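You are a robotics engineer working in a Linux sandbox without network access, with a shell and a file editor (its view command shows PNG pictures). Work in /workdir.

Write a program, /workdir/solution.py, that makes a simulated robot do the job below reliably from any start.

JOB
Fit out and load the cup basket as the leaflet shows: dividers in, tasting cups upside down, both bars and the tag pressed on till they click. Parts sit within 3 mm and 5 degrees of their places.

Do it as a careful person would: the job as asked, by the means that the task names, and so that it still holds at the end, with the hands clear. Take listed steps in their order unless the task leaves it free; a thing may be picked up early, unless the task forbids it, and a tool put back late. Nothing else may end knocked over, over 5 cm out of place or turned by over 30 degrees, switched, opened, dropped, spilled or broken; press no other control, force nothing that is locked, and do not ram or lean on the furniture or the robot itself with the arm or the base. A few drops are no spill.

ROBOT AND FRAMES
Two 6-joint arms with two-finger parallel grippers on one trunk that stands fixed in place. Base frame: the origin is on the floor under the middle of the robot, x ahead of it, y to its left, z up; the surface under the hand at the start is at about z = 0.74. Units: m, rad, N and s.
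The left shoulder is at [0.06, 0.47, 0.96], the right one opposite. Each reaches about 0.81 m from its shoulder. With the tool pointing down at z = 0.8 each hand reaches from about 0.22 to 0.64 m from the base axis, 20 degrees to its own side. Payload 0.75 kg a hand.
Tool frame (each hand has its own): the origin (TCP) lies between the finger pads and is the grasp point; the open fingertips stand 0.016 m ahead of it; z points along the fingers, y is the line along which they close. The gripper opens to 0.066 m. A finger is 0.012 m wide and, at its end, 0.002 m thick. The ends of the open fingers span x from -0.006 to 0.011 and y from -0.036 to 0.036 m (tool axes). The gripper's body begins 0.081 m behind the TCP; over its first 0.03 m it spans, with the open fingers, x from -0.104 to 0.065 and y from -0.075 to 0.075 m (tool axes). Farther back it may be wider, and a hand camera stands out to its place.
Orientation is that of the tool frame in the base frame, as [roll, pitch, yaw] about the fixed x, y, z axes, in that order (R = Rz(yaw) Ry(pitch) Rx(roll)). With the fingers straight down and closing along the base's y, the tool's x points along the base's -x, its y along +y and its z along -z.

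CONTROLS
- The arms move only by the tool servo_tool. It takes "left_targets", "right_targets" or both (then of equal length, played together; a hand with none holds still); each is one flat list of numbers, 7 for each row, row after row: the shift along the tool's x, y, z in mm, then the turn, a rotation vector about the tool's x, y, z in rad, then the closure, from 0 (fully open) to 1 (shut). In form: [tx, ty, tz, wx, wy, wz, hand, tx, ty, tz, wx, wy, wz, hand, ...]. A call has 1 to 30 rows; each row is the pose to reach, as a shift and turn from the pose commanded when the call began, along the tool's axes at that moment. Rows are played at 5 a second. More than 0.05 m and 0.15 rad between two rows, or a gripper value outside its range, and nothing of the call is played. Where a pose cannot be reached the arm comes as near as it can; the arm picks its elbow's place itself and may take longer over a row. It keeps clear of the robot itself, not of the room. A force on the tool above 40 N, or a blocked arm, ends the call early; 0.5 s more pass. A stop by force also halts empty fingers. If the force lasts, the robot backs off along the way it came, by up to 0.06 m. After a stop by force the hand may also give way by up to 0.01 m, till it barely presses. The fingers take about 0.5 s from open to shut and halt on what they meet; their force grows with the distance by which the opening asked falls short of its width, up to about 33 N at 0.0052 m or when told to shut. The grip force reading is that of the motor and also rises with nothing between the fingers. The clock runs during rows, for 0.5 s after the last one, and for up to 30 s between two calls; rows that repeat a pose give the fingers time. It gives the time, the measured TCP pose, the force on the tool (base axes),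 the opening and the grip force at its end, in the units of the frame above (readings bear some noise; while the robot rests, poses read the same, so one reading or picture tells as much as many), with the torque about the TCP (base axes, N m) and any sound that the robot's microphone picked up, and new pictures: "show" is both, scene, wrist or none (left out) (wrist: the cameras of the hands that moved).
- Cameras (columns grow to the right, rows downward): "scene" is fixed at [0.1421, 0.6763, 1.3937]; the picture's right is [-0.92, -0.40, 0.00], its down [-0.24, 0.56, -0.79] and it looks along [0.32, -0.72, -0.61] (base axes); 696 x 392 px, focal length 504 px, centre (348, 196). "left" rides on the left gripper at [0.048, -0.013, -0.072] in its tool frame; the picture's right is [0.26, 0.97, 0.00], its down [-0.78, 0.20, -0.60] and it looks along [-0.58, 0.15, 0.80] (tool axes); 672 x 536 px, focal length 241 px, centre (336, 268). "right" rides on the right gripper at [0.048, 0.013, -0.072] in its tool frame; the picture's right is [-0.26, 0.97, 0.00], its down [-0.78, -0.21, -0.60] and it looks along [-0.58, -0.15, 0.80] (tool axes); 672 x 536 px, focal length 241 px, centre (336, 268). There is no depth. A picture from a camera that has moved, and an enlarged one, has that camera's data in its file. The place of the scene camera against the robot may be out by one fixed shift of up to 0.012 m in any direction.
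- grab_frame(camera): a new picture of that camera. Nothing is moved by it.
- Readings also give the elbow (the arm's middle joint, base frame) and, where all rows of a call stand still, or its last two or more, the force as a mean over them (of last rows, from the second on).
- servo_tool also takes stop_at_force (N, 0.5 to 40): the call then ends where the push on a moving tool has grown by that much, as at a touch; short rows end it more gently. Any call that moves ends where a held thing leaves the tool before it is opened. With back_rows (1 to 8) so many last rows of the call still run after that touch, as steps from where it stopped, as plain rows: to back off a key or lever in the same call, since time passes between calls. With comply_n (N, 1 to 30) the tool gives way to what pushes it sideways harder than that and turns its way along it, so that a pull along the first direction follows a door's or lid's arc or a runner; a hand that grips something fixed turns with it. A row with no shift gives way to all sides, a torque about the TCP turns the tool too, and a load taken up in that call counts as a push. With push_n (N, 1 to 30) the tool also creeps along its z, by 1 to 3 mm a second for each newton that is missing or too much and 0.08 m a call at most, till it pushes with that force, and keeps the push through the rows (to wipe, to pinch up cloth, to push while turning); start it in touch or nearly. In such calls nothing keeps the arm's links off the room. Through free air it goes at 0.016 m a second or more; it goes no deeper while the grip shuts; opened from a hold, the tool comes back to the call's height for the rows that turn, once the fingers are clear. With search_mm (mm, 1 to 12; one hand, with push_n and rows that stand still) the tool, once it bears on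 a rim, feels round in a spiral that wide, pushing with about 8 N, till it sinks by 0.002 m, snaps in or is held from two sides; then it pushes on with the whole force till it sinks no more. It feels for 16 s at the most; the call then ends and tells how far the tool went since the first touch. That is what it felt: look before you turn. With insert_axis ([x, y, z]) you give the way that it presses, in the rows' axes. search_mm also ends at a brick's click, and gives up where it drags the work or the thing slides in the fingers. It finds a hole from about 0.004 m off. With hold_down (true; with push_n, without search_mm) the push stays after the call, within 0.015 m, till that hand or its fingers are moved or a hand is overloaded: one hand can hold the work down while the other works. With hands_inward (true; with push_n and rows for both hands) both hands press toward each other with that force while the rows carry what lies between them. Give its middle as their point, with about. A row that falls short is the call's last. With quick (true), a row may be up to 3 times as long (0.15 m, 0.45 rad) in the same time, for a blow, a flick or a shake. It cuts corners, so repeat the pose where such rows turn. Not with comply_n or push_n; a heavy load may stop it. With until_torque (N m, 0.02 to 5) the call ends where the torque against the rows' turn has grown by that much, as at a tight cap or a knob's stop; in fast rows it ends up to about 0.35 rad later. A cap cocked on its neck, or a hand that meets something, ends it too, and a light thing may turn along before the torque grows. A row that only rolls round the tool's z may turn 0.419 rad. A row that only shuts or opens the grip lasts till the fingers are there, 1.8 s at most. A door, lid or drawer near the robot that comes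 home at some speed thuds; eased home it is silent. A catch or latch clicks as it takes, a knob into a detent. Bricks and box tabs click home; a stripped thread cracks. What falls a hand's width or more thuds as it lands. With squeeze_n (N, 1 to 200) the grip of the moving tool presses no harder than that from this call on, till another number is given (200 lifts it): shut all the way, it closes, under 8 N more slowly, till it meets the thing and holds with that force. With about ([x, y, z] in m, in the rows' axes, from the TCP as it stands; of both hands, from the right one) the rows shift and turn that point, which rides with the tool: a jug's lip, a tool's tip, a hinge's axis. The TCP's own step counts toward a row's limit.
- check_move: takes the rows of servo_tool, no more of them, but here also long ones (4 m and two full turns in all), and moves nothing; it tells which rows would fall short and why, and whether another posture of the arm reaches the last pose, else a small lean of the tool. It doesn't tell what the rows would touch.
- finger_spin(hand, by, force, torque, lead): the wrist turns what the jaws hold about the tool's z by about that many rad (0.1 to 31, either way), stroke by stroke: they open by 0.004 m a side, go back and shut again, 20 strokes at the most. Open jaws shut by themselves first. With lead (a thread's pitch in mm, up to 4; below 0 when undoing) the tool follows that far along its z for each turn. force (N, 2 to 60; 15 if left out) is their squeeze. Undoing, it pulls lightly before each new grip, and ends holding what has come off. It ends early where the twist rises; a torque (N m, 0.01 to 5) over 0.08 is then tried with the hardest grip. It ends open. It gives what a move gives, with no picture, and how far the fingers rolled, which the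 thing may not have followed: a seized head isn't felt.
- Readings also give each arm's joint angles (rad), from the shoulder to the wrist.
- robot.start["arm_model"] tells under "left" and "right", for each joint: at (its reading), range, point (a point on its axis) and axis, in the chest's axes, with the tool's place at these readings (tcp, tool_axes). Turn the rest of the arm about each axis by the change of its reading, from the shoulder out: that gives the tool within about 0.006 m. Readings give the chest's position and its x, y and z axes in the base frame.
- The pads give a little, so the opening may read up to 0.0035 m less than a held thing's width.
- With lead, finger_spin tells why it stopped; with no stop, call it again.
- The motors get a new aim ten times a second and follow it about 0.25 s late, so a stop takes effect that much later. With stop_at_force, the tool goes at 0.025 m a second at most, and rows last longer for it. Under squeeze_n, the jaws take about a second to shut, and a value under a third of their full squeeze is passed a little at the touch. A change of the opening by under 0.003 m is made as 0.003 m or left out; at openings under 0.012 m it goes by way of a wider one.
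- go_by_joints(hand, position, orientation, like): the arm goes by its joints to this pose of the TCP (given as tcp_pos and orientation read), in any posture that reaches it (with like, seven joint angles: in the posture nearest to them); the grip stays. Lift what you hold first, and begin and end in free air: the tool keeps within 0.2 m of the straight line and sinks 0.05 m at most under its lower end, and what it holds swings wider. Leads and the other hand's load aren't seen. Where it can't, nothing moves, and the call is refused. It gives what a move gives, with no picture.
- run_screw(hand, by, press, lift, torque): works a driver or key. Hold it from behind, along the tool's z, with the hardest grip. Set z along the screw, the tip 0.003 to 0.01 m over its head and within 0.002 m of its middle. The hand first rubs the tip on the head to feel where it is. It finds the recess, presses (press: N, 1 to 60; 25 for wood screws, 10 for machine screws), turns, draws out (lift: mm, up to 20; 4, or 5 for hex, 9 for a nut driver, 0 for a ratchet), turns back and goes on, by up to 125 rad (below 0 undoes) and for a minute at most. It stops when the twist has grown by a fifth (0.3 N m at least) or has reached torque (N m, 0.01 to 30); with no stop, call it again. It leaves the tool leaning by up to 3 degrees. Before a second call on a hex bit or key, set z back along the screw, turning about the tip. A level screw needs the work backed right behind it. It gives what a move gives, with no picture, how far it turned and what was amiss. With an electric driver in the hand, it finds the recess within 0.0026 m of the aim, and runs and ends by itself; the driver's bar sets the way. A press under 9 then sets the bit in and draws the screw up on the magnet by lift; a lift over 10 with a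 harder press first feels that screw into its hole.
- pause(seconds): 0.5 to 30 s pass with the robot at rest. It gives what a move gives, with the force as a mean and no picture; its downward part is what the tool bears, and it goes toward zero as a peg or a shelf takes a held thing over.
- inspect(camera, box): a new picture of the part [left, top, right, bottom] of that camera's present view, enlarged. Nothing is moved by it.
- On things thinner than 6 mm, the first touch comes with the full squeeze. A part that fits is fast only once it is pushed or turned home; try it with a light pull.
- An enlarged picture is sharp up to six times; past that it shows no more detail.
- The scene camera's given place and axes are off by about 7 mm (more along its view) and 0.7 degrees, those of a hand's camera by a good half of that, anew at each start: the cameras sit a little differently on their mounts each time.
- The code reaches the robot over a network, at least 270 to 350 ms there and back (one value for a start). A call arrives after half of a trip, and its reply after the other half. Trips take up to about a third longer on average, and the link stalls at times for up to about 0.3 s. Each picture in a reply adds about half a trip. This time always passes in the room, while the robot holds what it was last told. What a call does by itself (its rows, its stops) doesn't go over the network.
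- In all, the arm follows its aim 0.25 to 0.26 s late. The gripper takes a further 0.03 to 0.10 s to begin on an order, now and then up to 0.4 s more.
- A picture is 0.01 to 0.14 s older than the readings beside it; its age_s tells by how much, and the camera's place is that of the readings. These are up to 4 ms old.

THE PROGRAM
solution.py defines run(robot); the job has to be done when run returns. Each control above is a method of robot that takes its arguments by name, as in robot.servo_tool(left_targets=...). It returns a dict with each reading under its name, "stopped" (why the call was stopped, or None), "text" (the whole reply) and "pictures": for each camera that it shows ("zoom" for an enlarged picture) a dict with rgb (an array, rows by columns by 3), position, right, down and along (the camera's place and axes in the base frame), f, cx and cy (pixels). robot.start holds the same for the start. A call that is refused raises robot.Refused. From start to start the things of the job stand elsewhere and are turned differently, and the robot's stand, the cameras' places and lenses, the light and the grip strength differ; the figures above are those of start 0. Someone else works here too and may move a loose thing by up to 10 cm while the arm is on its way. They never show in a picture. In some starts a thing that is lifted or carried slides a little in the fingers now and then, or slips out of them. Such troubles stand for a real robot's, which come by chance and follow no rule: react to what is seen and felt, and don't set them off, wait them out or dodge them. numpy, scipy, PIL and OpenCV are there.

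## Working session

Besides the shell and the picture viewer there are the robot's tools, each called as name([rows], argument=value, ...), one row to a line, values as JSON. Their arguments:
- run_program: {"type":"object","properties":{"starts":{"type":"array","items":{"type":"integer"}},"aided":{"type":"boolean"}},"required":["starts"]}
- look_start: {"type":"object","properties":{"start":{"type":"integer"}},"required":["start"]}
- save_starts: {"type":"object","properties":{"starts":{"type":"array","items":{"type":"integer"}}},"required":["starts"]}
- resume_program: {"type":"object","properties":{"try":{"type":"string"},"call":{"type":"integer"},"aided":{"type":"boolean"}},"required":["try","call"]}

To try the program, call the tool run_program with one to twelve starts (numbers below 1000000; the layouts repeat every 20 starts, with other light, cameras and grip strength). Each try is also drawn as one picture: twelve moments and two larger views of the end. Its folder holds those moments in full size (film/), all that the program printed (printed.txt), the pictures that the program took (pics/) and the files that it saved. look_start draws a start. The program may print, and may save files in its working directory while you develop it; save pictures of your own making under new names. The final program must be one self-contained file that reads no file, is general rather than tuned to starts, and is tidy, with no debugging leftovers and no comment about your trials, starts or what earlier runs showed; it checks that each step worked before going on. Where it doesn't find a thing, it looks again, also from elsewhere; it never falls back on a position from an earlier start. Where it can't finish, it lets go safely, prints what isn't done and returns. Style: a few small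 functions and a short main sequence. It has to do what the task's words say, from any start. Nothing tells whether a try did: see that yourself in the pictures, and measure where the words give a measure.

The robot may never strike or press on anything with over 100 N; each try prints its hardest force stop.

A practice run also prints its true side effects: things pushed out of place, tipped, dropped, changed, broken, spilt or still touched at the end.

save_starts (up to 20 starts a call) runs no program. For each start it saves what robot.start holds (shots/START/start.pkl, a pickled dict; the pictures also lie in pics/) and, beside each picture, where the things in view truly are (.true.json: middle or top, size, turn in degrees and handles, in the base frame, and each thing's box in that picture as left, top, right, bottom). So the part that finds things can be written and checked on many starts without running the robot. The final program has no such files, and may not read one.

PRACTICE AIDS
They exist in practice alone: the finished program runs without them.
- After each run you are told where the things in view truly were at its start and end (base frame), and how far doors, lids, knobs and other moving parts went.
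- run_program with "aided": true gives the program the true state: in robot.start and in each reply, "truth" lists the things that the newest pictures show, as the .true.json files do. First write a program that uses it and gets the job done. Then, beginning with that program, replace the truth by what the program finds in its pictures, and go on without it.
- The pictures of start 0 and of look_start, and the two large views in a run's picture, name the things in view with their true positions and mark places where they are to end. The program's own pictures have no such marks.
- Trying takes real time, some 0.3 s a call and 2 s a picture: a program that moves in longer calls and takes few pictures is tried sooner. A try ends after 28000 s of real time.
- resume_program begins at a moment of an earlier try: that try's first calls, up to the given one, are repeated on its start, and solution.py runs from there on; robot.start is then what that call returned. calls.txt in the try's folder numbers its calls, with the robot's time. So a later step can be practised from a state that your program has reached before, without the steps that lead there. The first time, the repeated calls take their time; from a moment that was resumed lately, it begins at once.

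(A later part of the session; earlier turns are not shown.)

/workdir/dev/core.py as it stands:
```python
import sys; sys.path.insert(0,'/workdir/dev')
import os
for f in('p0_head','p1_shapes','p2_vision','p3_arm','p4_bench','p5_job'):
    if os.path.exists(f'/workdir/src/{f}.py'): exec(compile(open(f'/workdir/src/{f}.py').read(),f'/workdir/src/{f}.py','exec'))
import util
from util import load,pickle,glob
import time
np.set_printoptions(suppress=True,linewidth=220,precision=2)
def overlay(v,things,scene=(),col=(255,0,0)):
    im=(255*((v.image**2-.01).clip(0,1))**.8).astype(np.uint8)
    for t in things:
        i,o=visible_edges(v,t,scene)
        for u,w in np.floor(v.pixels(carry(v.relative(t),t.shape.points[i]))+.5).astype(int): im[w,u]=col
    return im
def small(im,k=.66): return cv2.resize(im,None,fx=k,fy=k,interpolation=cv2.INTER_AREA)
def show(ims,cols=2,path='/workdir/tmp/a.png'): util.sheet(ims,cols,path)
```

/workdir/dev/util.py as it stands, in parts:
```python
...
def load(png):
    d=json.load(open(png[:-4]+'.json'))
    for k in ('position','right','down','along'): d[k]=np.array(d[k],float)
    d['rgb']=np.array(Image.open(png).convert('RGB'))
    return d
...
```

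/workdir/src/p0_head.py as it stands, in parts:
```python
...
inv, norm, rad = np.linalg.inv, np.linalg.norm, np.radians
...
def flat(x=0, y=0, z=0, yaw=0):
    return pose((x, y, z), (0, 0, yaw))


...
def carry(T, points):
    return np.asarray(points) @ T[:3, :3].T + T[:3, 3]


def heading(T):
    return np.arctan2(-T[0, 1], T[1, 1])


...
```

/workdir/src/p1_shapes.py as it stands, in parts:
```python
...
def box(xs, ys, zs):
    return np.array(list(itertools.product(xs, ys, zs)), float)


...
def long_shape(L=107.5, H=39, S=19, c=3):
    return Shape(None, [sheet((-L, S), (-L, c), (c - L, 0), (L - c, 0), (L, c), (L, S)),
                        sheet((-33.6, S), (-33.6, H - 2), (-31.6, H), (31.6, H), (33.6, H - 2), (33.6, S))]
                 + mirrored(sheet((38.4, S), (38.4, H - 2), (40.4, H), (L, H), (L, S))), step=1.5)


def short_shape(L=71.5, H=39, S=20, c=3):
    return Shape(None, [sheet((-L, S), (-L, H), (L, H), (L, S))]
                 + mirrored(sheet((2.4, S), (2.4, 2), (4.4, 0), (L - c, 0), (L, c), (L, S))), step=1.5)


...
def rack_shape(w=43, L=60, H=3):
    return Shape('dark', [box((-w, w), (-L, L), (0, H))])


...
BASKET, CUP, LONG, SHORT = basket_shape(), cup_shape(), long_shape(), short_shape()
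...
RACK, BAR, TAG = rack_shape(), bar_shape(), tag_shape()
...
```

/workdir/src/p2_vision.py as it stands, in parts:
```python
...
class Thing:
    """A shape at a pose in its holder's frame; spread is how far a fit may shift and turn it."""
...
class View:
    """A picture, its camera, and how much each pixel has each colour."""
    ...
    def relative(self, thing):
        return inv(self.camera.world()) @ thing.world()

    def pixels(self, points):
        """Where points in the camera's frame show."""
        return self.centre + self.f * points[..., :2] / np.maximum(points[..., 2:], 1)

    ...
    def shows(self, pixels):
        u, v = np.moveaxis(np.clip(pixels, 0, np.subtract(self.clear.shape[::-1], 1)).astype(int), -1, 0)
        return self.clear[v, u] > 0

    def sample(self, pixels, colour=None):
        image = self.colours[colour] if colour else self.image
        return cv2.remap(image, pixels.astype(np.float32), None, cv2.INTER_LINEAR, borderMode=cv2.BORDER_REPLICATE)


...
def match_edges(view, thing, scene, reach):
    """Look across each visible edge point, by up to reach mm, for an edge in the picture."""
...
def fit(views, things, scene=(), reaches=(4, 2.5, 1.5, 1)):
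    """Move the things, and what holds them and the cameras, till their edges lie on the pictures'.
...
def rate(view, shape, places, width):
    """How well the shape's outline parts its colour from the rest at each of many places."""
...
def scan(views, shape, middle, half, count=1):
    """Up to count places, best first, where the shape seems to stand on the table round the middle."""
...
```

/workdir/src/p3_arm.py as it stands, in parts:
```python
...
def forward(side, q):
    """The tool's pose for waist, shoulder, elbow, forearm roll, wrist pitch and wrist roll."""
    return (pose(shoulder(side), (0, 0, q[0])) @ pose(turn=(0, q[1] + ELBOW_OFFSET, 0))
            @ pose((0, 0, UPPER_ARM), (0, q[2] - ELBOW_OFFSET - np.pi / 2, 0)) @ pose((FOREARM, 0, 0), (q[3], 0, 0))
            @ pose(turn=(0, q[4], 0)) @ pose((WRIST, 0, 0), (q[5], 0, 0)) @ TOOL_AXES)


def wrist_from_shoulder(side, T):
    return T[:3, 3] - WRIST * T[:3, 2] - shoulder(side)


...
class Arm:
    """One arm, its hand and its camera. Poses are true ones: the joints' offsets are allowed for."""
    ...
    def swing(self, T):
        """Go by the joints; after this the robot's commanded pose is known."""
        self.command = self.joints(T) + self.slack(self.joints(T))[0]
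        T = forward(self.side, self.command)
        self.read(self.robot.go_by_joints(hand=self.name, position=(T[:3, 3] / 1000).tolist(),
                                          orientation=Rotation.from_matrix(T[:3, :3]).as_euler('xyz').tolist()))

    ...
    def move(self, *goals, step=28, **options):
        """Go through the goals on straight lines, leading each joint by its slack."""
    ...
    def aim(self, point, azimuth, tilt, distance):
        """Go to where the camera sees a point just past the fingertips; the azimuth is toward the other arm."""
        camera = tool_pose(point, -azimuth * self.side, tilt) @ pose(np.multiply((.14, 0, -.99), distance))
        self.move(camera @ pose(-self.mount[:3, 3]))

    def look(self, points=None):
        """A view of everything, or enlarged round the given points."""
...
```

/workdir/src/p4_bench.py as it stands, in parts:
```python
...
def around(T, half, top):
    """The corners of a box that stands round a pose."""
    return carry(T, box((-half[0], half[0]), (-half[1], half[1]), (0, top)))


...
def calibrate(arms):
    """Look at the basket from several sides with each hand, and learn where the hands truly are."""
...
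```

run_program(starts=[30,31,32,33,34,35,36,37,38,39])

```text
start 30: the program ran to its end; ended at 142 s after 55 calls; force stops 0; side effects: none; picture: runs/016_start30/film.png
truly, at the start (base frame, m): 
truly, at the end (base frame, m): 
[0.52] [0.67] [0.69] [0.73] [0.75] [0.53] [0.64] [0.67] [0.66] [0.66] 
B [616.3   26.56 745.25] 0.3 [array([-0.05, -0.07,  0.  ,  1.77,  0.82,  3.17]), array([ 0.22, -0.11, -0.35,  1.12, -0.9 ,  3.32])] cpu 16
left [ 1.75 -1.23  0.68] [2.18 1.61 1.12 1.03 1.25] down [ 0.03 -0.23  1.18] 0.75
left [0.85 1.6  0.06] [1.82 0.62] down [ 0.45 -1.83  2.13] 2.27
right [-0.82  1.61 -2.38] [2.31 1.08 0.67] down [ 1.06  0.8  -0.13] 1.33
right [-0.86 -0.93 -0.28] [1.28 2.12 0.97] down [-0.33 -0.45  0.77] 0.73

start 31: the program ran to its end; ended at 136 s after 50 calls; force stops 0; side effects: none; picture: runs/016_start31/film.png
truly, at the start (base frame, m): 
truly, at the end (base frame, m): 
[0.54] [0.72] [0.76] [0.78] [0.8] [0.55] [0.7] [0.77] [0.76] [0.79] 
B [568.44  15.55 743.24] -0.8 [array([-0.47,  0.09,  0.03,  0.23, -2.2 ,  3.95]), array([-1.02, -0.01, -0.12,  1.45,  0.62, -2.44])] cpu 14
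left [-1.52 -2.96  1.75] [3.49 0.88] down [-0.08 -0.61  1.84] 1.27
left [ 0.41 -0.1   1.34] [0.91] down [0.17 1.72 1.23] 1.88
right [-1.38  3.94  1.74] [4.3  0.95] down [-0.13 -0.39  0.36] 0.46
right [ 0.57 -0.41  1.59] [1.18 2.02 0.7 ] down [0.42 0.46 0.79] 0.78

start 32: the program ran to its end; ended at 155 s after 59 calls; force stops 0; side effects: none; picture: runs/016_start32/film.png
truly, at the start (base frame, m): 
truly, at the end (base frame, m): 
[0.54] [0.68] [0.72] [0.72] [0.77] [0.41] [0.71] [0.76] [0.77] [0.78] 
B [511.82  18.09 745.1 ] 0.2 [array([ 2.71, -0.32, -0.07, -7.33,  1.68,  1.4 ]), array([ 0.15, -0.02,  0.1 , -0.7 ,  0.7 , -1.33])] cpu 15
left [ 0.45 -2.87  1.19] [2.99 2.46 0.53] down [ 0.6  -0.47  0.69] 0.87
left [ 1.5  -0.11  0.53] [1.54 1.57 2.98 1.26 1.41] down [ 1.45 -1.28  2.2 ] 2.35
right [-1.88  2.13  2.45] [3.2  1.14 1.13 1.24 1.41] down [0.94 0.44 0.47] 1.08
right [ 0.99 -0.13  1.67] [1.42 1.7  2.31 0.95] down [0.92 0.8  1.34] 1.46

start 33: the program ran to its end; ended at 145 s after 54 calls; force stops 0; side effects: none; picture: runs/016_start33/film.png
truly, at the start (base frame, m): 
truly, at the end (base frame, m): 
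[0.55] [0.74] [0.77] [0.79] [0.8] [0.53] [0.64] [0.68] [0.65] [0.75] 
B [573.9   72.83 743.05] -0.3 [array([-1.25,  0.18,  0.04,  4.1 , -2.74, -2.46]), array([-0.99, -0.06, -0.13,  3.07, -2.36, -4.61])] cpu 16
left [ 0.05 -1.33  1.01] [1.46 1.88 1.43 1.32 1.59] down [ 0.84 -0.52  1.71] 1.42
left [-0.87  0.6   1.98] [1.59 1.29 0.91] down [ 1.18 -0.92  2.06] 1.95
right [-1.34  2.69  0.07] [3.01 0.64] down [0.18 0.37 1.62] 1.06
right [ 1.48  0.32 -0.35] [1.53 0.75] down [-0.71  0.19  1.97] 1.4

start 34: the program ran to its end; ended at 151 s after 56 calls; force stops 0; side effects: none; picture: runs/016_start34/film.png
truly, at the start (base frame, m): 
truly, at the end (base frame, m): 
[0.54] [0.67] [0.71] [0.71] [0.75] [0.46] [0.65] [0.72] [0.71] [0.77] 
B [521.52  22.2  743.12] 0.2 [array([ 0.25, -0.01,  0.03,  0.02, -1.19, -1.11]), array([-0.68,  0.07, -0.01,  2.15, -1.95,  0.56])] cpu 15
left [-2.9  -0.84  0.73] [3.05 1.82 1.41 1.97 1.87] down [ 1.25 -1.25  2.47] 2.3
left [1.04 0.06 0.1 ] [1.04 0.62] down [-0.56  1.03  0.48] 1.21
right [-2.59  3.41  1.36] [4.36 0.36] down [-1.17 -0.7   0.78] 1.44
right [0.1  0.07 2.86] [1.72 1.47 2.55 3.64 0.39] down [0.53 0.23 0.83] 0.76

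start 35: the program ran to its end; ended at 141 s after 53 calls; force stops 0; side effects: none; picture: runs/016_start35/film.png
truly, at the start (base frame, m): 
truly, at the end (base frame, m): 
[0.53] [0.67] [0.65] [0.66] [0.76] [0.55] [0.75] [0.81] [0.79] [0.77] 
B [615.05  63.91 743.22] -0.6 [array([ 0.1 , -0.08,  0.03, -1.84, -1.2 ,  1.3 ]), array([-1.38,  0.14, -0.21,  1.55,  2.2 , -3.66])] cpu 15
left [-2.2  -2.91  0.28] [3.65 2.48 0.38] down [ 0.44 -0.78  1.31] 1.19
left [-0.11 -0.8  -0.23] [0.81] down [ 0.73 -0.22  1.93] 1.39
right [-0.78  3.53 -0.12] [3.62 1.18 0.99] down [0.13 1.46 1.74] 1.8
right [-0.17  2.12  0.87] [2.19 1.64 1.15 0.99] down [0.48 1.25 2.77] 2.13

start 36: the program ran to its end; ended at 154 s after 60 calls; force stops 0; side effects: none; picture: runs/016_start36/film.png
truly, at the start (base frame, m): 
truly, at the end (base frame, m): 
[0.53] [0.67] [0.6] [0.63] [0.74] [0.61] [0.68] [0.77] [0.77] [0.76] 
B [511.09 120.15 743.91] -0.1 [array([-0.14, -0.05, -0.13,  0.02,  1.19,  0.74]), array([-0.39, -0.22,  0.07,  0.85,  1.1 , -0.65])] cpu 16
left [-0.38 -4.18  2.39] [4.44 1.69 2.43 0.34] down [ 0.61 -1.21  1.32] 1.57
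left [-0.83 -0.89  1.32] [1.45 1.86 1.91 2.04 2.68] down [ 1.21 -1.22  1.51] 1.94
right [-0.81  3.19  2.52] [3.62 3.07 2.31 2.34 1.47] down [1.41 0.55 0.98] 1.62
right [ 1.53 -0.55 -6.55] [4.25 1.38 3.4  0.57] down [-0.06  1.19 -3.38] 2.35

start 37: the program ran to its end; ended at 144 s after 55 calls; force stops 0; side effects: none; picture: runs/016_start37/film.png
truly, at the start (base frame, m): 
truly, at the end (base frame, m): 
[0.52] [0.74] [0.72] [0.76] [0.77] [0.51] [0.7] [0.75] [0.72] [0.75] 
B [559.4   16.   744.36] -0.3 [array([-0.82, -0.13,  0.16,  0.81,  0.29,  1.38]), array([ 0.93,  0.23, -0.19, -3.78,  2.39,  1.42])] cpu 15
left [-2.44 -1.84  0.65] [3.08 2.03 0.74] down [ 0.05 -0.32  1.04] 0.7
left [2.32 0.31 0.59] [2.36 0.71] down [ 0.83 -1.12  0.16] 1.4
right [-3.64  1.82  0.87] [4.1  1.44 2.34 1.89 1.77] down [0.28 1.04 1.46] 1.39
right [1.64 0.04 2.  ] [2.03 1.81 0.53] down [-0.    0.1   0.99] 0.6

start 38: the program ran to its end; ended at 153 s after 58 calls; force stops 0; side effects: none; picture: runs/016_start38/film.png
truly, at the start (base frame, m): 
truly, at the end (base frame, m): 
[0.53] [0.7] [0.71] [0.72] [0.76] [0.52] [0.71] [0.76] [0.74] [0.77] 
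B [564.92  68.88 744.09] -0.6 [array([-2.46,  0.13, -0.12,  6.11, -1.24,  1.39]), array([-0.33,  0.04,  0.14,  0.52,  0.3 ,  4.51])] cpu 16
left [-3.48 -2.3  -1.54] [4.27 0.6 ] down [ 1.62 -0.39  0.24] 1.67
left [ 2.03 -0.5   1.28] [2.23 1.31 1.51 0.66] down [ 0.73 -0.26  0.23] 0.78
right [-2.63  3.61  2.93] [4.8  2.27 1.06 1.54 1.22] down [ 1.46  0.96 -0.3 ] 1.75
right [1.1  0.23 0.13] [1.13 2.24 2.72 1.07 1.07] down [2.   0.08 0.61] 2.03

start 39: the program ran to its end; ended at 141 s after 52 calls; force stops 0; side effects: none; picture: runs/016_start39/film.png
truly, at the start (base frame, m): 
truly, at the end (base frame, m): 
[0.57] [0.72] [0.78] [0.77] [0.78] [0.5] [0.7] [0.79] [0.78] [0.76] 
B [519.31  22.77 743.54] 0.1 [array([ 0.64, -0.03, -0.03, -0.96, -0.39, -1.88]), array([-1.47, -0.16,  0.09,  4.26, -1.07, -0.4 ])] cpu 15
left [-0.06 -0.13  2.18] [1.31 0.77] down [ 0.98 -0.58  0.88] 1.25
left [2.15 0.3  0.9 ] [2.23 2.52 0.22] down [0.93 0.93 0.37] 1.34
right [-2.29  2.41  0.78] [3.36 2.64 0.8 ] down [1.01 1.05 0.2 ] 1.46
right [1.88 1.8  0.4 ] [2.61 0.56] down [0.52 0.43 0.05] 0.67
```

```bash
cd /workdir/dev; cat > an6.py <<'EOF'
from core import *
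rows=[]
for f in sorted(glob.glob('/workdir/runs/01[56]_start*/survey.pkl')):
    B,V,LOG=pickle.load(open(f,'rb'))
    for side,q0,c0,C,q1 in LOG:
        out=norm(wrist_from_shoulder(side,forward(side,q1))[:2])
        rows.append((side,out,len(C),q0,c0,C,q1))
pickle.dump(rows,open('/workdir/tmp/rows.pkl','wb'))
# for each joint: e = lead command - result ; grouped by lead sign and kind of call
for kind,sel in(('settle',lambda r:r[2]==4),('down',lambda r:r[2]in(8,9) and r[1]>430 and abs(r[6][0]-r[3][0])<.02),('long',lambda r:r[2]>9 and r[1]>430)):
    R=[r for r in rows if sel(r)]; print(kind,len(R),'out',np.mean([r[1] for r in R]).round())
    for j in range(6):
        lead=np.array([r[5][-2][j]-r[5][-1][j] for r in R])*1000
        mid=np.array([np.array([0,-.043*r[1],-11,0,-1,0])[j] for r in R])
        err=np.array([r[6][j]-r[5][-1][j] for r in R])*1000+mid   # result - goal
        line=f' j{j}'
        for nm,m in(('-',lead<-1.5),('0',abs(lead)<=1.5),('+',lead>1.5)):
            if m.sum()>2: line+=f' | {nm} n{m.sum():3d} lead {lead[m].mean():6.1f} err {err[m].mean():5.1f} sd {err[m].std():4.1f}'
        print(line)
EOF
python3 an6.py
```

```text
settle 188 out 526.0
 j0 | - n 69 lead   -5.4 err   0.1 sd  1.5 | 0 n 43 lead    0.0 err  -0.3 sd  0.5 | + n 76 lead    5.4 err  -0.1 sd  1.7
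 j1 | - n 84 lead  -15.2 err  -0.0 sd  3.1 | 0 n 39 lead    0.0 err  -0.1 sd  0.9 | + n 65 lead   15.1 err   0.9 sd  2.9
 j2 | - n 91 lead   -9.4 err  -1.2 sd  5.5 | 0 n 22 lead    0.0 err  -0.8 sd  1.9 | + n 75 lead    9.5 err   1.4 sd  4.8
 j3 | - n 48 lead   -4.4 err   1.5 sd  3.1 | 0 n 75 lead    0.0 err   0.1 sd  3.1 | + n 65 lead    4.5 err  -1.3 sd  2.9
 j4 | - n 61 lead   -3.1 err   0.2 sd  3.9 | 0 n 75 lead    0.0 err   0.5 sd  3.7 | + n 52 lead    3.2 err   0.1 sd  4.6
 j5 | - n 23 lead   -5.4 err   0.6 sd  2.6 | 0 n141 lead    0.0 err  -0.2 sd  2.3 | + n 24 lead    5.3 err  -0.7 sd  3.4
down 98 out 533.0
 j0 | - n 24 lead   -3.9 err   0.7 sd  0.8 | 0 n 37 lead   -0.0 err   0.0 sd  0.5 | + n 37 lead    4.1 err  -0.5 sd  1.2
 j1 | + n 98 lead   14.5 err   0.8 sd  4.2
 j2 | - n 18 lead   -9.0 err  -2.9 sd 10.3 | + n 80 lead    9.0 err   1.1 sd  4.5
 j3 | - n 49 lead   -3.7 err   0.8 sd  4.0 | 0 n 13 lead    0.2 err   0.5 sd  2.4 | + n 36 lead    3.8 err  -1.5 sd  3.7
 j4 | - n 80 lead   -3.0 err   1.2 sd  3.4 | + n 18 lead    3.0 err   0.9 sd  6.3
 j5 | - n 41 lead   -4.6 err   0.5 sd  2.9 | 0 n 13 lead   -0.0 err   0.3 sd  2.2 | + n 44 lead    4.4 err  -0.3 sd  3.3
long 287 out 512.0
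 j0 | - n125 lead   -4.8 err  -1.3 sd  2.2 | 0 n  5 lead    0.4 err   1.2 sd  1.7 | + n157 lead    5.0 err   1.2 sd  2.1
 j1 | - n 29 lead  -12.9 err  -2.3 sd  2.4 | + n258 lead   14.3 err   0.2 sd  4.8
 j2 | - n178 lead   -9.0 err  -2.4 sd  7.1 | + n109 lead    8.9 err   1.2 sd  6.2
 j3 | - n133 lead   -3.8 err   0.6 sd  2.9 | 0 n 36 lead    0.2 err   0.4 sd  2.1 | + n118 lead    3.9 err  -0.3 sd  2.7
 j4 | - n152 lead   -3.0 err   0.7 sd  4.6 | 0 n 11 lead    0.1 err   0.4 sd  3.0 | + n124 lead    3.0 err   2.2 sd  4.2
 j5 | - n124 lead   -5.0 err   0.6 sd  2.9 | 0 n 20 lead    0.1 err  -1.2 sd  2.7 | + n143 lead    4.8 err  -0.0 sd  3.1
```

```bash
cd /workdir/dev; cat >> core.py <<'EOF'
def survey_views(L):
    d=glob.glob(f'/workdir/runs/01[56]_start{20+L}')[0]
    B,V,LOG=pickle.load(open(d+'/survey.pkl','rb'))
    fs=[f for f in sorted(glob.glob(d+'/pics/*.png')) if '/000_' not in f][-6:]; out=[]
    for f,r in zip(fs,V):
        v=View(load(f),Thing(None,r['T']),r['cast']); v.clear=np.unpackbits(r['clear'])[:v.clear.size].reshape(v.clear.shape); out.append(v)
    return out,B
EOF
cat > det2.py <<'EOF'
from core import *
Ls=range(int(sys.argv[1]),20,2); res={}
for L in Ls:
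    V,B=survey_views(L); scene=[Thing(BASKET,B)]; res[L]={'B':B}; line=f'L{L} '
    for name,shape,n,need in(('cup',CUP,8,6),('bar',BAR,4,2),('tag',TAG,2,1),('rack',RACK,2,1)):
        t0=time.time(); r=[]
        for T in scan(V,shape,(480,40,B[2,3]),(300,540),n) if shape is not RACK else scan(V,shape,(B[:3,3]-(175,0,0)),(120,150),n):
            t=Thing(shape,T,(3,3,.5,0,0,.05*(shape is not CUP))); sc=sum(rate(v,shape,T[None],2.5)[0] for v in V)
            s=fit(V,[t],scene,(3,2,1.5,1))[0]; r.append((sc,s,t.T))
        r.sort(key=lambda a:-a[0]); res[L][name]=r[:need]
        line+=f'| {name} {r[need-1][0]:.2f} {min(a[1] for a in r[:need]):.2f}'+(f' ({r[need][0]:.2f} {max(a[1] for a in r[need:]):.2f})' if len(r)>need else ' (        )')+f' {time.time()-t0:.0f}s ' if len(r)>=need else f'| {name} MISSING'
    print(line,flush=True)
pickle.dump(res,open(f'/workdir/tmp/lay{sys.argv[1]}.pkl','wb'))
EOF
export OMP_NUM_THREADS=1 OPENBLAS_NUM_THREADS=1; python3 det2.py 0 > /workdir/tmp/o0 & python3 det2.py 1 > /workdir/tmp/o1; wait; cat /workdir/tmp/o0 /workdir/tmp/o1
```

```text
L0 | cup 1.94 0.42 (0.63 0.12) 7s | bar 2.39 0.35 (0.84 0.33) 7s | tag 1.94 0.47 (0.32 0.10) 2s | rack 1.31 0.47 (0.56 0.22) 7s 
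L2 | cup 1.77 0.43 (0.61 0.13) 7s | bar 2.25 0.55 (0.90 0.28) 6s | tag 1.99 0.54 (0.41 0.15) 2s | rack 1.13 0.48 (0.56 0.18) 5s 
L4 | cup 1.60 0.43 (0.63 0.12) 7s | bar 2.56 0.63 (1.01 0.22) 7s | tag 2.21 0.55 (0.38 0.11) 2s | rack 1.27 0.34 (0.70 0.18) 6s 
L6 | cup 1.89 0.41 (0.96 0.17) 7s | bar 2.30 0.38 (0.98 0.24) 7s | tag 1.91 0.38 (0.39 0.10) 2s | rack 1.72 0.42 (0.79 0.31) 7s 
L8 | cup 2.02 0.33 (0.74 0.11) 7s | bar 1.99 0.35 (0.98 0.29) 7s | tag 1.55 0.40 (0.27 0.03) 2s | rack 1.37 0.42 (0.70 0.18) 7s 
L10 | cup 1.61 0.38 (0.71 0.07) 7s | bar 2.05 0.45 (1.00 0.23) 7s | tag 1.03 0.72 (0.15 0.07) 2s | rack 1.62 0.49 (0.77 0.20) 7s 
L12 | cup 1.86 0.40 (0.75 0.15) 8s | bar 2.78 0.47 (0.97 0.21) 8s | tag 1.91 0.47 (0.39 0.12) 2s | rack 1.77 0.29 (0.68 0.22) 7s 
L14 | cup 2.00 0.40 (0.62 0.14) 8s | bar 2.43 0.54 (1.17 0.26) 8s | tag 2.20 0.42 (0.35 0.14) 2s | rack 1.31 0.37 (0.57 0.17) 7s 
L16 | cup 2.04 0.35 (0.62 0.26) 8s | bar 2.36 0.56 (0.65 0.18) 8s | tag 1.90 0.45 (0.38 0.19) 2s | rack 0.95 0.35 (0.67 0.20) 7s 
L18 | cup 1.65 0.34 (0.77 0.12) 7s | bar 2.57 0.45 (0.82 0.26) 8s | tag 2.07 0.48 (0.37 0.12) 2s | rack 1.40 0.33 (0.56 0.17) 7s 
L1 | cup 1.94 0.45 (0.72 0.30) 8s | bar 2.35 0.55 (0.92 0.23) 7s | tag 2.19 0.45 (        ) 1s | rack 1.65 0.38 (0.58 0.18) 6s 
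L3 | cup 1.88 0.34 (0.73 0.27) 7s | bar 2.18 0.49 (0.83 0.24) 8s | tag 2.34 0.43 (1.08 0.27) 2s | rack 1.08 0.40 (0.61 0.18) 6s 
L5 | cup 1.46 0.28 (0.73 0.14) 7s | bar 2.17 0.54 (0.93 0.24) 7s | tag 1.77 0.28 (0.49 0.09) 2s | rack 1.24 0.40 (0.57 0.21) 6s 
L7 | cup 1.38 0.42 (0.64 0.08) 7s | bar 2.80 0.58 (0.87 0.26) 6s | tag 2.15 0.52 (0.38 0.16) 2s | rack 1.75 0.41 (0.71 0.27) 6s 
L9 | cup 1.66 0.31 (0.95 0.15) 8s | bar 2.12 0.54 (0.87 0.34) 9s | tag 1.82 0.41 (0.50 0.16) 2s | rack 0.97 0.27 (0.66 0.18) 6s 
L11 | cup 1.87 0.44 (0.79 0.06) 8s | bar 2.51 0.60 (0.95 0.26) 7s | tag 2.68 0.51 (0.36 0.12) 2s | rack 1.74 0.47 (0.69 0.28) 7s 
L13 | cup 1.72 0.34 (0.75 0.17) 8s | bar 1.87 0.50 (0.83 0.25) 7s | tag 2.11 0.45 (0.72 0.27) 2s | rack 1.43 0.39 (0.73 0.17) 6s 
L15 | cup 1.45 0.44 (0.56 0.07) 7s | bar 2.63 0.56 (0.89 0.26) 8s | tag 1.82 0.46 (0.57 0.18) 2s | rack 1.72 0.28 (0.63 0.21) 7s 
L17 | cup 2.06 0.40 (0.57 0.08) 8s | bar 2.44 0.69 (0.95 0.26) 7s | tag 1.97 0.44 (0.40 0.10) 2s | rack 1.09 0.54 (0.63 0.22) 7s 
L19 | cup 2.12 0.45 (0.54 0.07) 8s | bar 2.61 0.54 (0.99 0.23) 8s | tag 2.15 0.46 (0.50 0.08) 3s | rack 1.50 0.36 (0.57 0.14) 6s 
```

```bash
cd /workdir/dev; cat > lay.py <<'EOF'
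from core import *
res={}
for k in(0,1): res.update(pickle.load(open(f'/workdir/tmp/lay{k}.pkl','rb')))
pickle.dump(res,open('/workdir/tmp/lay.pkl','wb'))
ims=[]
for L in range(20):
    r=res[L]; B=r['B']; V,_=survey_views(L)
    xs,ys=np.arange(860,150,-4.),np.arange(620,-560,-4.)
    P=box(xs,ys,[B[2,3]]).reshape(len(xs),len(ys),3); acc=np.zeros(P.shape); w=np.zeros(P.shape[:2])+1e-9
    for v in V:
        C=carry(inv(v.camera.T),P); at=v.pixels(C); ok=v.shows(at)*(C[...,2]>0)*(((v.camera.T[2,3]-B[2,3])/norm(C,axis=2))**12)
        acc+=v.sample(at)*ok[...,None]; w+=ok
    im=(255*(acc/w[...,None]).clip(0,1)**1.6).astype(np.uint8)
    col=im[:,int((620-r['rack'][0][2][1,3]-90)/4)].mean(1); i0=int((860-r['rack'][0][2][0,3]+45)/4)
    edge=xs[i0+np.argmin(np.diff(col[i0:]))]
    f=lambda T,a=True:f"({T[0,3]-B[0,3]:.0f},{T[1,3]-B[1,3]:.0f}"+(f",{(np.degrees(heading(T))+90)%180-90:.0f}°)" if a else ")")
    print(L,B[:2,3].round(),'edge',round(edge-B[0,3]),'rack',f(r['rack'][0][2]),'cups',*[f(c[2],0) for c in sorted(r['cup'],key=lambda c:(c[2][1,3]>B[1,3],c[2][0,3]))],'bars',*[f(c[2]) for c in r['bar']],'tag',f(r['tag'][0][2]))
    for name,shape in(('cup',CUP),('bar',BAR),('tag',TAG),('rack',RACK)):
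        for _,_,T in r[name]:
            p=carry(T,shape.points[shape.points[:,2]<1.6][::3]); im[((860-p[:,0])/4).astype(int),((620-p[:,1])/4).astype(int)]=(255,0,0)
    cv2.putText(im,str(L),(3,14),0,.5,(255,255,0)); ims.append(im)
show(ims,4)
EOF
python3 lay.py
```

```text
0 [569.  23.] edge -273 rack (-201,35,9°) cups (-162,-219) (-68,-176) (14,-171) (-138,186) (-31,197) (45,195) bars (-69,266,-88°) (-90,-339,74°) tag (-12,314,44°)
1 [567. 115.] edge -271 rack (-186,-16,10°) cups (-171,-228) (-43,-194) (99,-213) (-168,231) (-36,217) (69,212) bars (119,36,-6°) (47,306,-86°) tag (-254,134,34°)
2 [565.  70.] edge -285 rack (-192,19,9°) cups (-169,-177) (-70,-192) (28,-196) (-176,210) (-46,190) (70,179) bars (-47,296,86°) (-41,-295,71°) tag (-243,178,-2°)
3 [515. 170.] edge -271 rack (-204,48,0°) cups (-200,-156) (-101,-189) (6,-203) (-155,209) (-62,206) (33,177) bars (-101,-288,80°) (53,295,78°) tag (-101,285,-3°)
4 [518.  18.] edge -274 rack (-177,-23,5°) cups (-165,-201) (-62,-185) (122,-193) (-144,249) (-51,215) (49,183) bars (-22,316,89°) (45,-302,-64°) tag (-176,134,37°)
5 [510.  22.] edge -274 rack (-197,-6,5°) cups (-209,-195) (-66,-176) (50,-191) (-208,182) (-36,201) (72,180) bars (-37,-261,-89°) (-39,260,-88°) tag (-151,314,27°)
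6 [569.  25.] edge -273 rack (-176,35,2°) cups (-224,-145) (-131,-174) (3,-191) (-145,189) (-33,201) (59,192) bars (-79,-305,-69°) (-67,280,78°) tag (-216,139,70°)
7 [514. -31.] edge -274 rack (-177,7,-5°) cups (-203,-183) (-50,-181) (131,-175) (-127,208) (-39,210) (57,215) bars (56,-328,72°) (8,294,90°) tag (-216,159,77°)
8 [563.  20.] edge -271 rack (-181,-33,-10°) cups (-144,-206) (-47,-179) (48,-216) (-170,150) (-60,171) (31,177) bars (-94,277,85°) (75,-314,69°) tag (-244,168,52°)
9 [514.  68.] edge -270 rack (-190,38,11°) cups (-165,-215) (-69,-208) (55,-177) (-129,219) (-33,180) (96,188) bars (32,-353,-80°) (38,297,85°) tag (-196,322,-46°)
10 [616.  27.] edge -272 rack (-176,27,-1°) cups (-197,-179) (-65,-176) (65,-206) (-185,208) (-47,211) (37,197) bars (-24,-327,-77°) (-55,302,81°) tag (-244,129,40°)
11 [568.  16.] edge -268 rack (-191,-19,-2°) cups (-191,-212) (-77,-209) (4,-206) (-218,187) (-64,197) (50,205) bars (-88,286,81°) (-48,-305,-81°) tag (-128,214,-76°)
12 [512.  18.] edge -272 rack (-174,5,3°) cups (-163,-179) (-44,-192) (33,-186) (-163,163) (-42,175) (43,189) bars (-30,271,-79°) (-75,-278,76°) tag (-246,189,85°)
13 [574.  73.] edge -286 rack (-208,5,1°) cups (-153,-192) (-46,-222) (59,-213) (-175,197) (-68,186) (57,188) bars (-32,-310,89°) (14,261,84°) tag (-215,307,-70°)
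14 [522.  22.] edge -274 rack (-186,-39,-6°) cups (-208,-201) (-63,-221) (73,-203) (-136,186) (-38,176) (65,208) bars (-135,280,82°) (94,-314,-62°) tag (-227,188,-72°)
15 [615.  64.] edge -275 rack (-203,-33,9°) cups (-97,-273) (-37,-171) (58,-179) (-171,165) (-89,189) (44,181) bars (89,-340,-84°) (-33,265,-86°) tag (-211,267,56°)
16 [511. 120.] edge -271 rack (-188,31,1°) cups (-199,-173) (-56,-183) (81,-220) (-168,191) (-40,189) (53,195) bars (-36,-330,68°) (-125,266,-86°) tag (-203,329,-32°)
17 [559.  16.] edge -271 rack (-199,72,-4°) cups (-207,-143) (-102,-179) (52,-189) (-142,193) (-60,191) (33,174) bars (14,259,-90°) (-108,-264,84°) tag (-245,284,-47°)
18 [565.  69.] edge -269 rack (-180,11,-4°) cups (-206,-171) (-117,-182) (50,-192) (-131,175) (-53,176) (63,205) bars (47,-313,65°) (-115,326,83°) tag (-206,240,5°)
19 [519.  23.] edge -271 rack (-193,-2,13°) cups (-151,-185) (-43,-197) (40,-203) (-131,183) (-40,198) (36,204) bars (-109,274,89°) (53,-325,80°) tag (-243,221,-84°)
```

View /workdir/tmp/a.png

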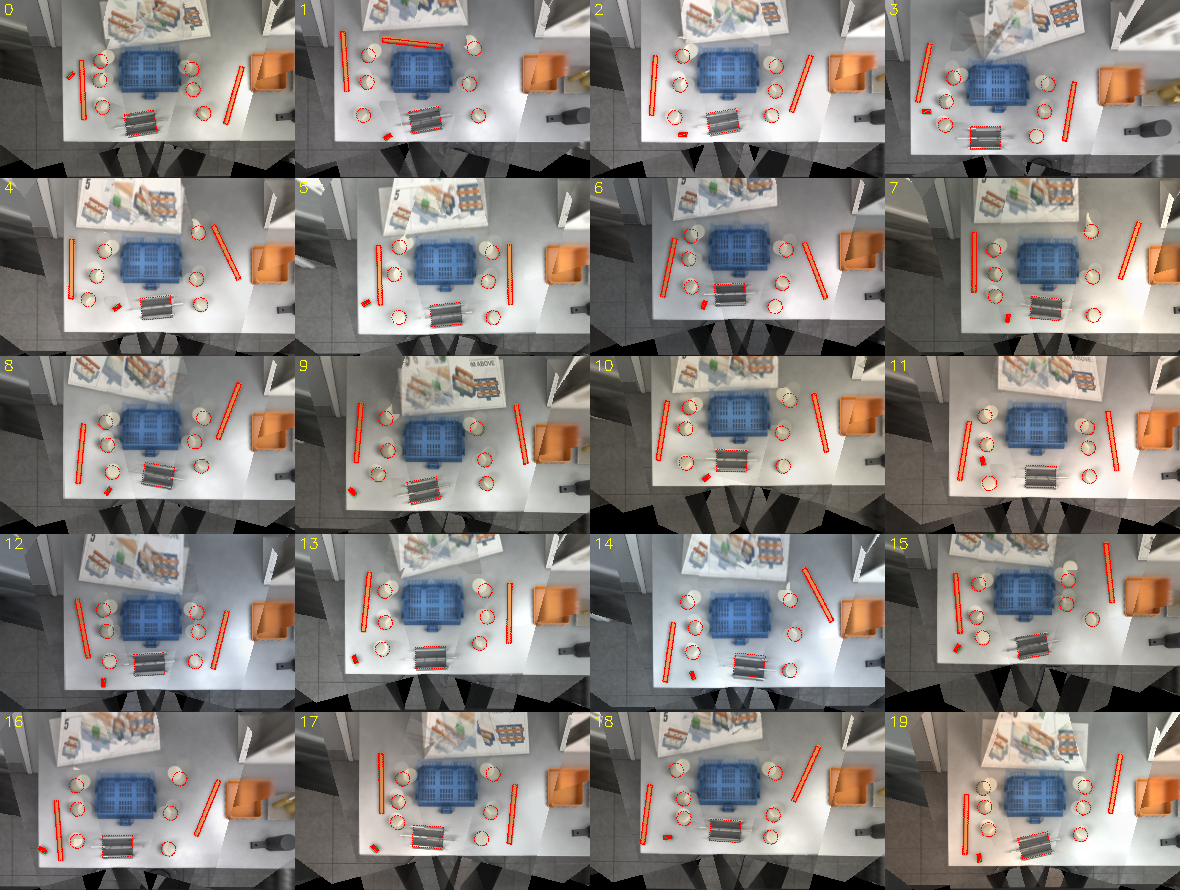

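```bash
cd /workdir/src
cat > x_met.py <<'EOF'


import pickle,time
def run(robot):
    arms=[Arm(robot,'left'),Arm(robot,'right')]; V=[]
    for a in arms: a.swing(a.rest)
    B=calibrate(arms); x,y,z=B[:3,3]
    def keep(a,name,pts=None):
        v=a.look(pts); V.append(dict(name=name,T=v.camera.T,clear=np.packbits(v.clear),cast=a.cast))
    for a in arms:
        s=a.side
        items=[('rack',flat(x-174,y+5,z),(55,120),45,((0,30,240),(30,45,250),(90,10,230),(130,30,240)))]
        if s>0: items+=[('tag',flat(x-246,y+189,z),(28,28),30,((30,30,190),(90,40,210),(140,30,190),(90,0,180),(170,35,200))),
            ('bar',flat(x-30,y+271,z,rad(-79)),(25,130),15,((0,30,240),(90,30,250),(90,0,230),(-50,30,250),(40,10,230)))]
        else: items+=[('cup',flat(x-163,y-179,z),(40,40),65,((0,40,250),(90,40,250),(45,5,230),(140,35,250)))]
        for name,T,half,top,vs in items:
            for az,tilt,d in vs:
                a.move(flat(z=max(0,960-a.hand.T[2,3]))@a.hand.T)
                a.aim(T[:3,3]+(0,0,top),az,tilt,d); keep(a,name,around(T,half,top))
        a.move(flat(z=80)@a.hand.T,a.rest)
    pickle.dump((B,V),open('met.pkl','wb'))
EOF
../dev/build.sh p0_head.py p1_shapes.py p2_vision.py p3_arm.py p4_bench.py x_met.py
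```

```text
(no output)
```

run_program(starts=[12])

```text
start 12: the program ran to its end; ended at 235 s after 95 calls; force stops 0; side effects: none; picture: runs/017_start12/film.png
truly, at the start (base frame, m): 
truly, at the end (base frame, m):
```

```bash
cd /workdir/dev; cat > met2.py <<'EOF'
from core import *
import inspect
d='/workdir/runs/017_start12'; B,R=pickle.load(open(d+'/met.pkl','rb'))
fs=[f for f in sorted(glob.glob(d+'/pics/*.png')) if '/000_' not in f][-len(R):]; G={}
for f,r in zip(fs,R):
    v=View(load(f),Thing(None,r['T']),r['cast']); v.T0=r['T']; v.clear=np.unpackbits(r['clear'])[:v.clear.size].reshape(v.clear.shape); G.setdefault(r['name'],[]).append(v)
def cost(V,things,scene,reach):
    c=[]
    for v in V:
        for t in things:
            p,at,ac,zoom,found=match_edges(v,t,scene,reach)
            e=((v.pixels(carry(v.relative(t),p))-at)*ac).sum(1)/zoom
            c+=list(np.where(found,np.exp(-(e/(.35*reach))**2),0))
    return -np.mean(c)
def tune(V,make,dims,things,scene=(),steps=((1,2.5),(.5,1.5),(.25,1),(.12,.7))):
    def f(dims,reach):
        make(dims)
        for v in V: v.camera.T=v.T0; v.camera.spread=(.3,.3,.3,.001,.001,.001)
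        fit(V,things,scene,(reach*1.5,reach)); return cost(V,things,scene,reach)
    for h,reach in steps:
        best=f(dims,reach)
        for k in dims:
            for s in(1,-1):
                while True:
                    d2=dict(dims); d2[k]+=s*h; c=f(d2,reach) if d2[k]>.05 else 0
                    if c<best-1e-4: best,dims=c,d2
                    else: break
        print(h,round(best,3),{k:round(v,2) for k,v in dims.items()},flush=True)
    f(dims,reach); return dims
defaults=lambda fn:{k:p.default for k,p in inspect.signature(fn).parameters.items()}
if __name__=='__main__':
    ims=[]
    for name,fn,mid in(('tag',tag_shape,(-246,189)),('bar',bar_shape,(-30,271)),('cup',cup_shape,(-163,-179))):
        V=G[name]; T=scan(V,fn(),B[:3,3]+(*mid,0),(15,15))[0]; t=Thing(fn(),T,(2,2,.3,0,0,.03*(name!='cup')))
        def make(d): t.shape=fn(**d); t.T[2,3]=B[2,3]
        print(name); tune(V,make,defaults(fn),[t]); print(t.T[2,3]-B[2,3])
        ims+=[small(overlay(v,[t])) for v in V[:3]]
    show(ims,3)
EOF
python3 met2.py
```

```text
tag
1 -0.784 {'w': 8, 'L': 16, 'H': 27, 'l': 12, 'r': 1.5}
0.5 -0.787 {'w': 7.5, 'L': 16, 'H': 27.5, 'l': 12, 'r': 1.5}
0.25 -0.592 {'w': 7.5, 'L': 16, 'H': 27.25, 'l': 12.25, 'r': 1.25}
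0.12 -0.412 {'w': 7.5, 'L': 16, 'H': 27.25, 'l': 12.25, 'r': 1.25}
-0.3078917054579051
bar
1 -0.885 {'w': 9, 'L': 118.5, 'H': 15, 'r': 1.5}
0.5 -0.886 {'w': 9, 'L': 119.0, 'H': 15.5, 'r': 1.5}
0.25 -0.711 {'w': 9.0, 'L': 119.0, 'H': 15.25, 'r': 1.5}
0.12 -0.536 {'w': 8.88, 'L': 119.0, 'H': 15.25, 'r': 1.5}
-0.3895232462010654
cup
1 -0.821 {'R': 27.5, 'r': 25, 'H': 59, 'b0': 6, 'b1': 11, 'e': 4}
0.5 -0.834 {'R': 28.0, 'r': 24.5, 'H': 60.0, 'b0': 6.5, 'b1': 11, 'e': 4}
0.25 -0.797 {'R': 28.0, 'r': 24.5, 'H': 60.0, 'b0': 6.25, 'b1': 11, 'e': 4}
0.12 -0.741 {'R': 28.0, 'r': 24.5, 'H': 60.0, 'b0': 6.37, 'b1': 11.12, 'e': 4}
-0.7713060480925833
```

View /workdir/tmp/a.png

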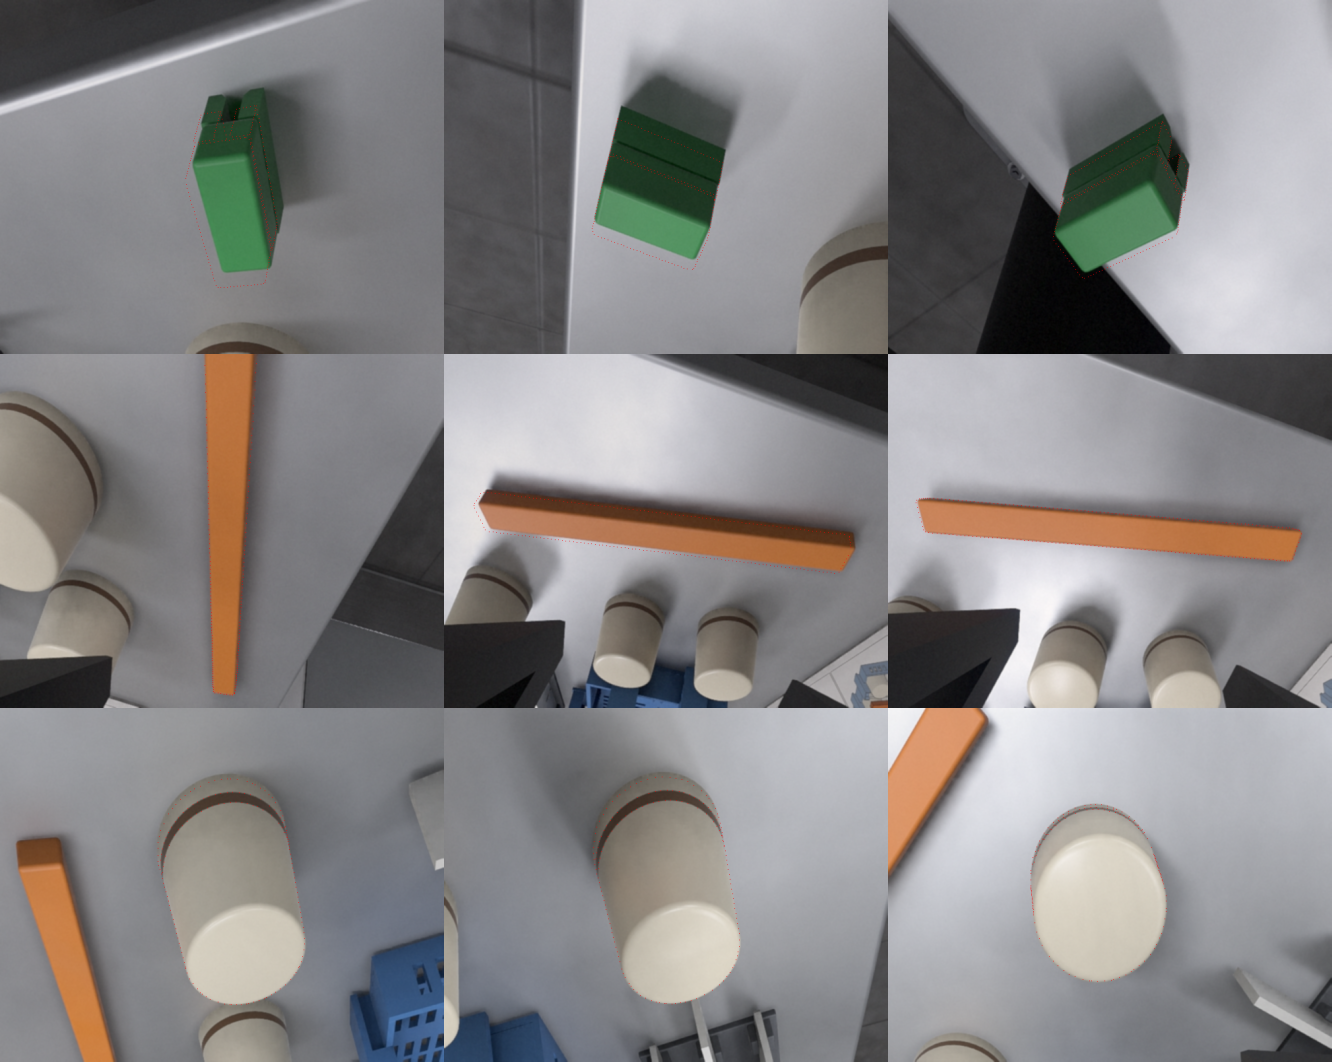

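```bash
cd /workdir/dev; cat > met3.py <<'EOF'
from met2 import *
ims=[]
for name,fn,mid,d0 in(('tag',tag_shape,(-246,189),dict(H=23,l=11)),('bar',bar_shape,(-30,271),dict(H=12,L=119))):
    V=G[name]; d=defaults(fn); d.update(d0); T=scan(V,fn(**d),B[:3,3]+(*mid,0),(15,15))[0]; t=Thing(fn(),T,(2,2,.3,0,0,.03*(name!='cup')))
    def make(d): t.shape=fn(**d); t.T[2,3]=B[2,3]
    print(name); tune(V,make,d,[t]); print(t.T[2,3]-B[2,3])
    ims+=[small(overlay(v,[t])[:400],.6) for v in V[:3]]
show(ims,3)
EOF
cat > met4.py <<'EOF'
from met2 import *
V=G['rack']; T=scan(V,RACK,B[:3,3]+(-174,5,0),(15,15))[0]
if abs(heading(T))>1.6: T=T@flat(yaw=np.pi)
rack=Thing(RACK,T,(2,2,.2,0,0,.03)); pl=[Thing(s,flat(x,0,4),(.5,1,0,0,.01,.005),rack) for s,x in((SHORT,-34),(LONG,0),(SHORT,34))]
def make(d):
    rack.shape=rack_shape(d['w'],d['RL'],d['z']); rack.T[2,3]=B[2,3]
    pl[1].shape=long_shape(d['LL'],d['H'],d['SL'],d['c']); pl[0].shape=pl[2].shape=short_shape(d['LS'],d['H'],d['SS'],d['c'])
    for p,x in zip(pl,(-1,0,1)): p.T=flat(x*d['sp'],0,d['z'])
tune(V,make,dict(w=43,RL=60,z=4,LL=107.5,LS=71.5,H=36,SL=17,SS=19,c=3,sp=34),[rack]+pl,[rack]+pl,((1,2.5),(.5,1.5),(.25,1)))
print([p.T[:3,3] for p in pl],rack.T[2,3]-B[2,3])
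show([overlay(v,[rack]+pl,[rack]+pl)[:380] for v in (V[0],V[1],V[2],V[7])],2,'/workdir/tmp/b.png')
EOF
export OMP_NUM_THREADS=1 OPENBLAS_NUM_THREADS=1; python3 met3.py > ../tmp/o0 & python3 met4.py; wait; cat ../tmp/o0
```

```text
1 -0.458 {'w': 43, 'RL': 59, 'z': 6, 'LL': 107.5, 'LS': 71.5, 'H': 36, 'SL': 17, 'SS': 19, 'c': 3, 'sp': 34}
0.5 -0.357 {'w': 43, 'RL': 59, 'z': 6, 'LL': 107.5, 'LS': 71.5, 'H': 36, 'SL': 17, 'SS': 19, 'c': 3, 'sp': 34}
0.25 -0.203 {'w': 43, 'RL': 58.75, 'z': 6, 'LL': 107.5, 'LS': 71.25, 'H': 36, 'SL': 17, 'SS': 19, 'c': 3, 'sp': 33.25}
[array([-33.36,  -0.19,   6.  ]), array([ 0.64, -0.25,  6.  ]), array([33.62, -0.01,  6.  ])] -0.2718888010355158
tag
1 -0.787 {'w': 8, 'L': 16, 'H': 26, 'l': 11, 'r': 1.5}
0.5 -0.786 {'w': 7.5, 'L': 16, 'H': 27.0, 'l': 11, 'r': 1.5}
0.25 -0.597 {'w': 7.75, 'L': 16, 'H': 27.0, 'l': 11, 'r': 1.5}
0.12 -0.374 {'w': 7.75, 'L': 16, 'H': 27.0, 'l': 11, 'r': 1.5}
-0.39716394132631194
bar
1 -0.889 {'w': 9, 'L': 119, 'H': 15, 'r': 1.5}
0.5 -0.885 {'w': 9, 'L': 119, 'H': 15.5, 'r': 1.5}
0.25 -0.688 {'w': 8.75, 'L': 119, 'H': 15.5, 'r': 1.0}
0.12 -0.519 {'w': 8.75, 'L': 119.24, 'H': 15.5, 'r': 1.0}
-0.2228237602550962
```

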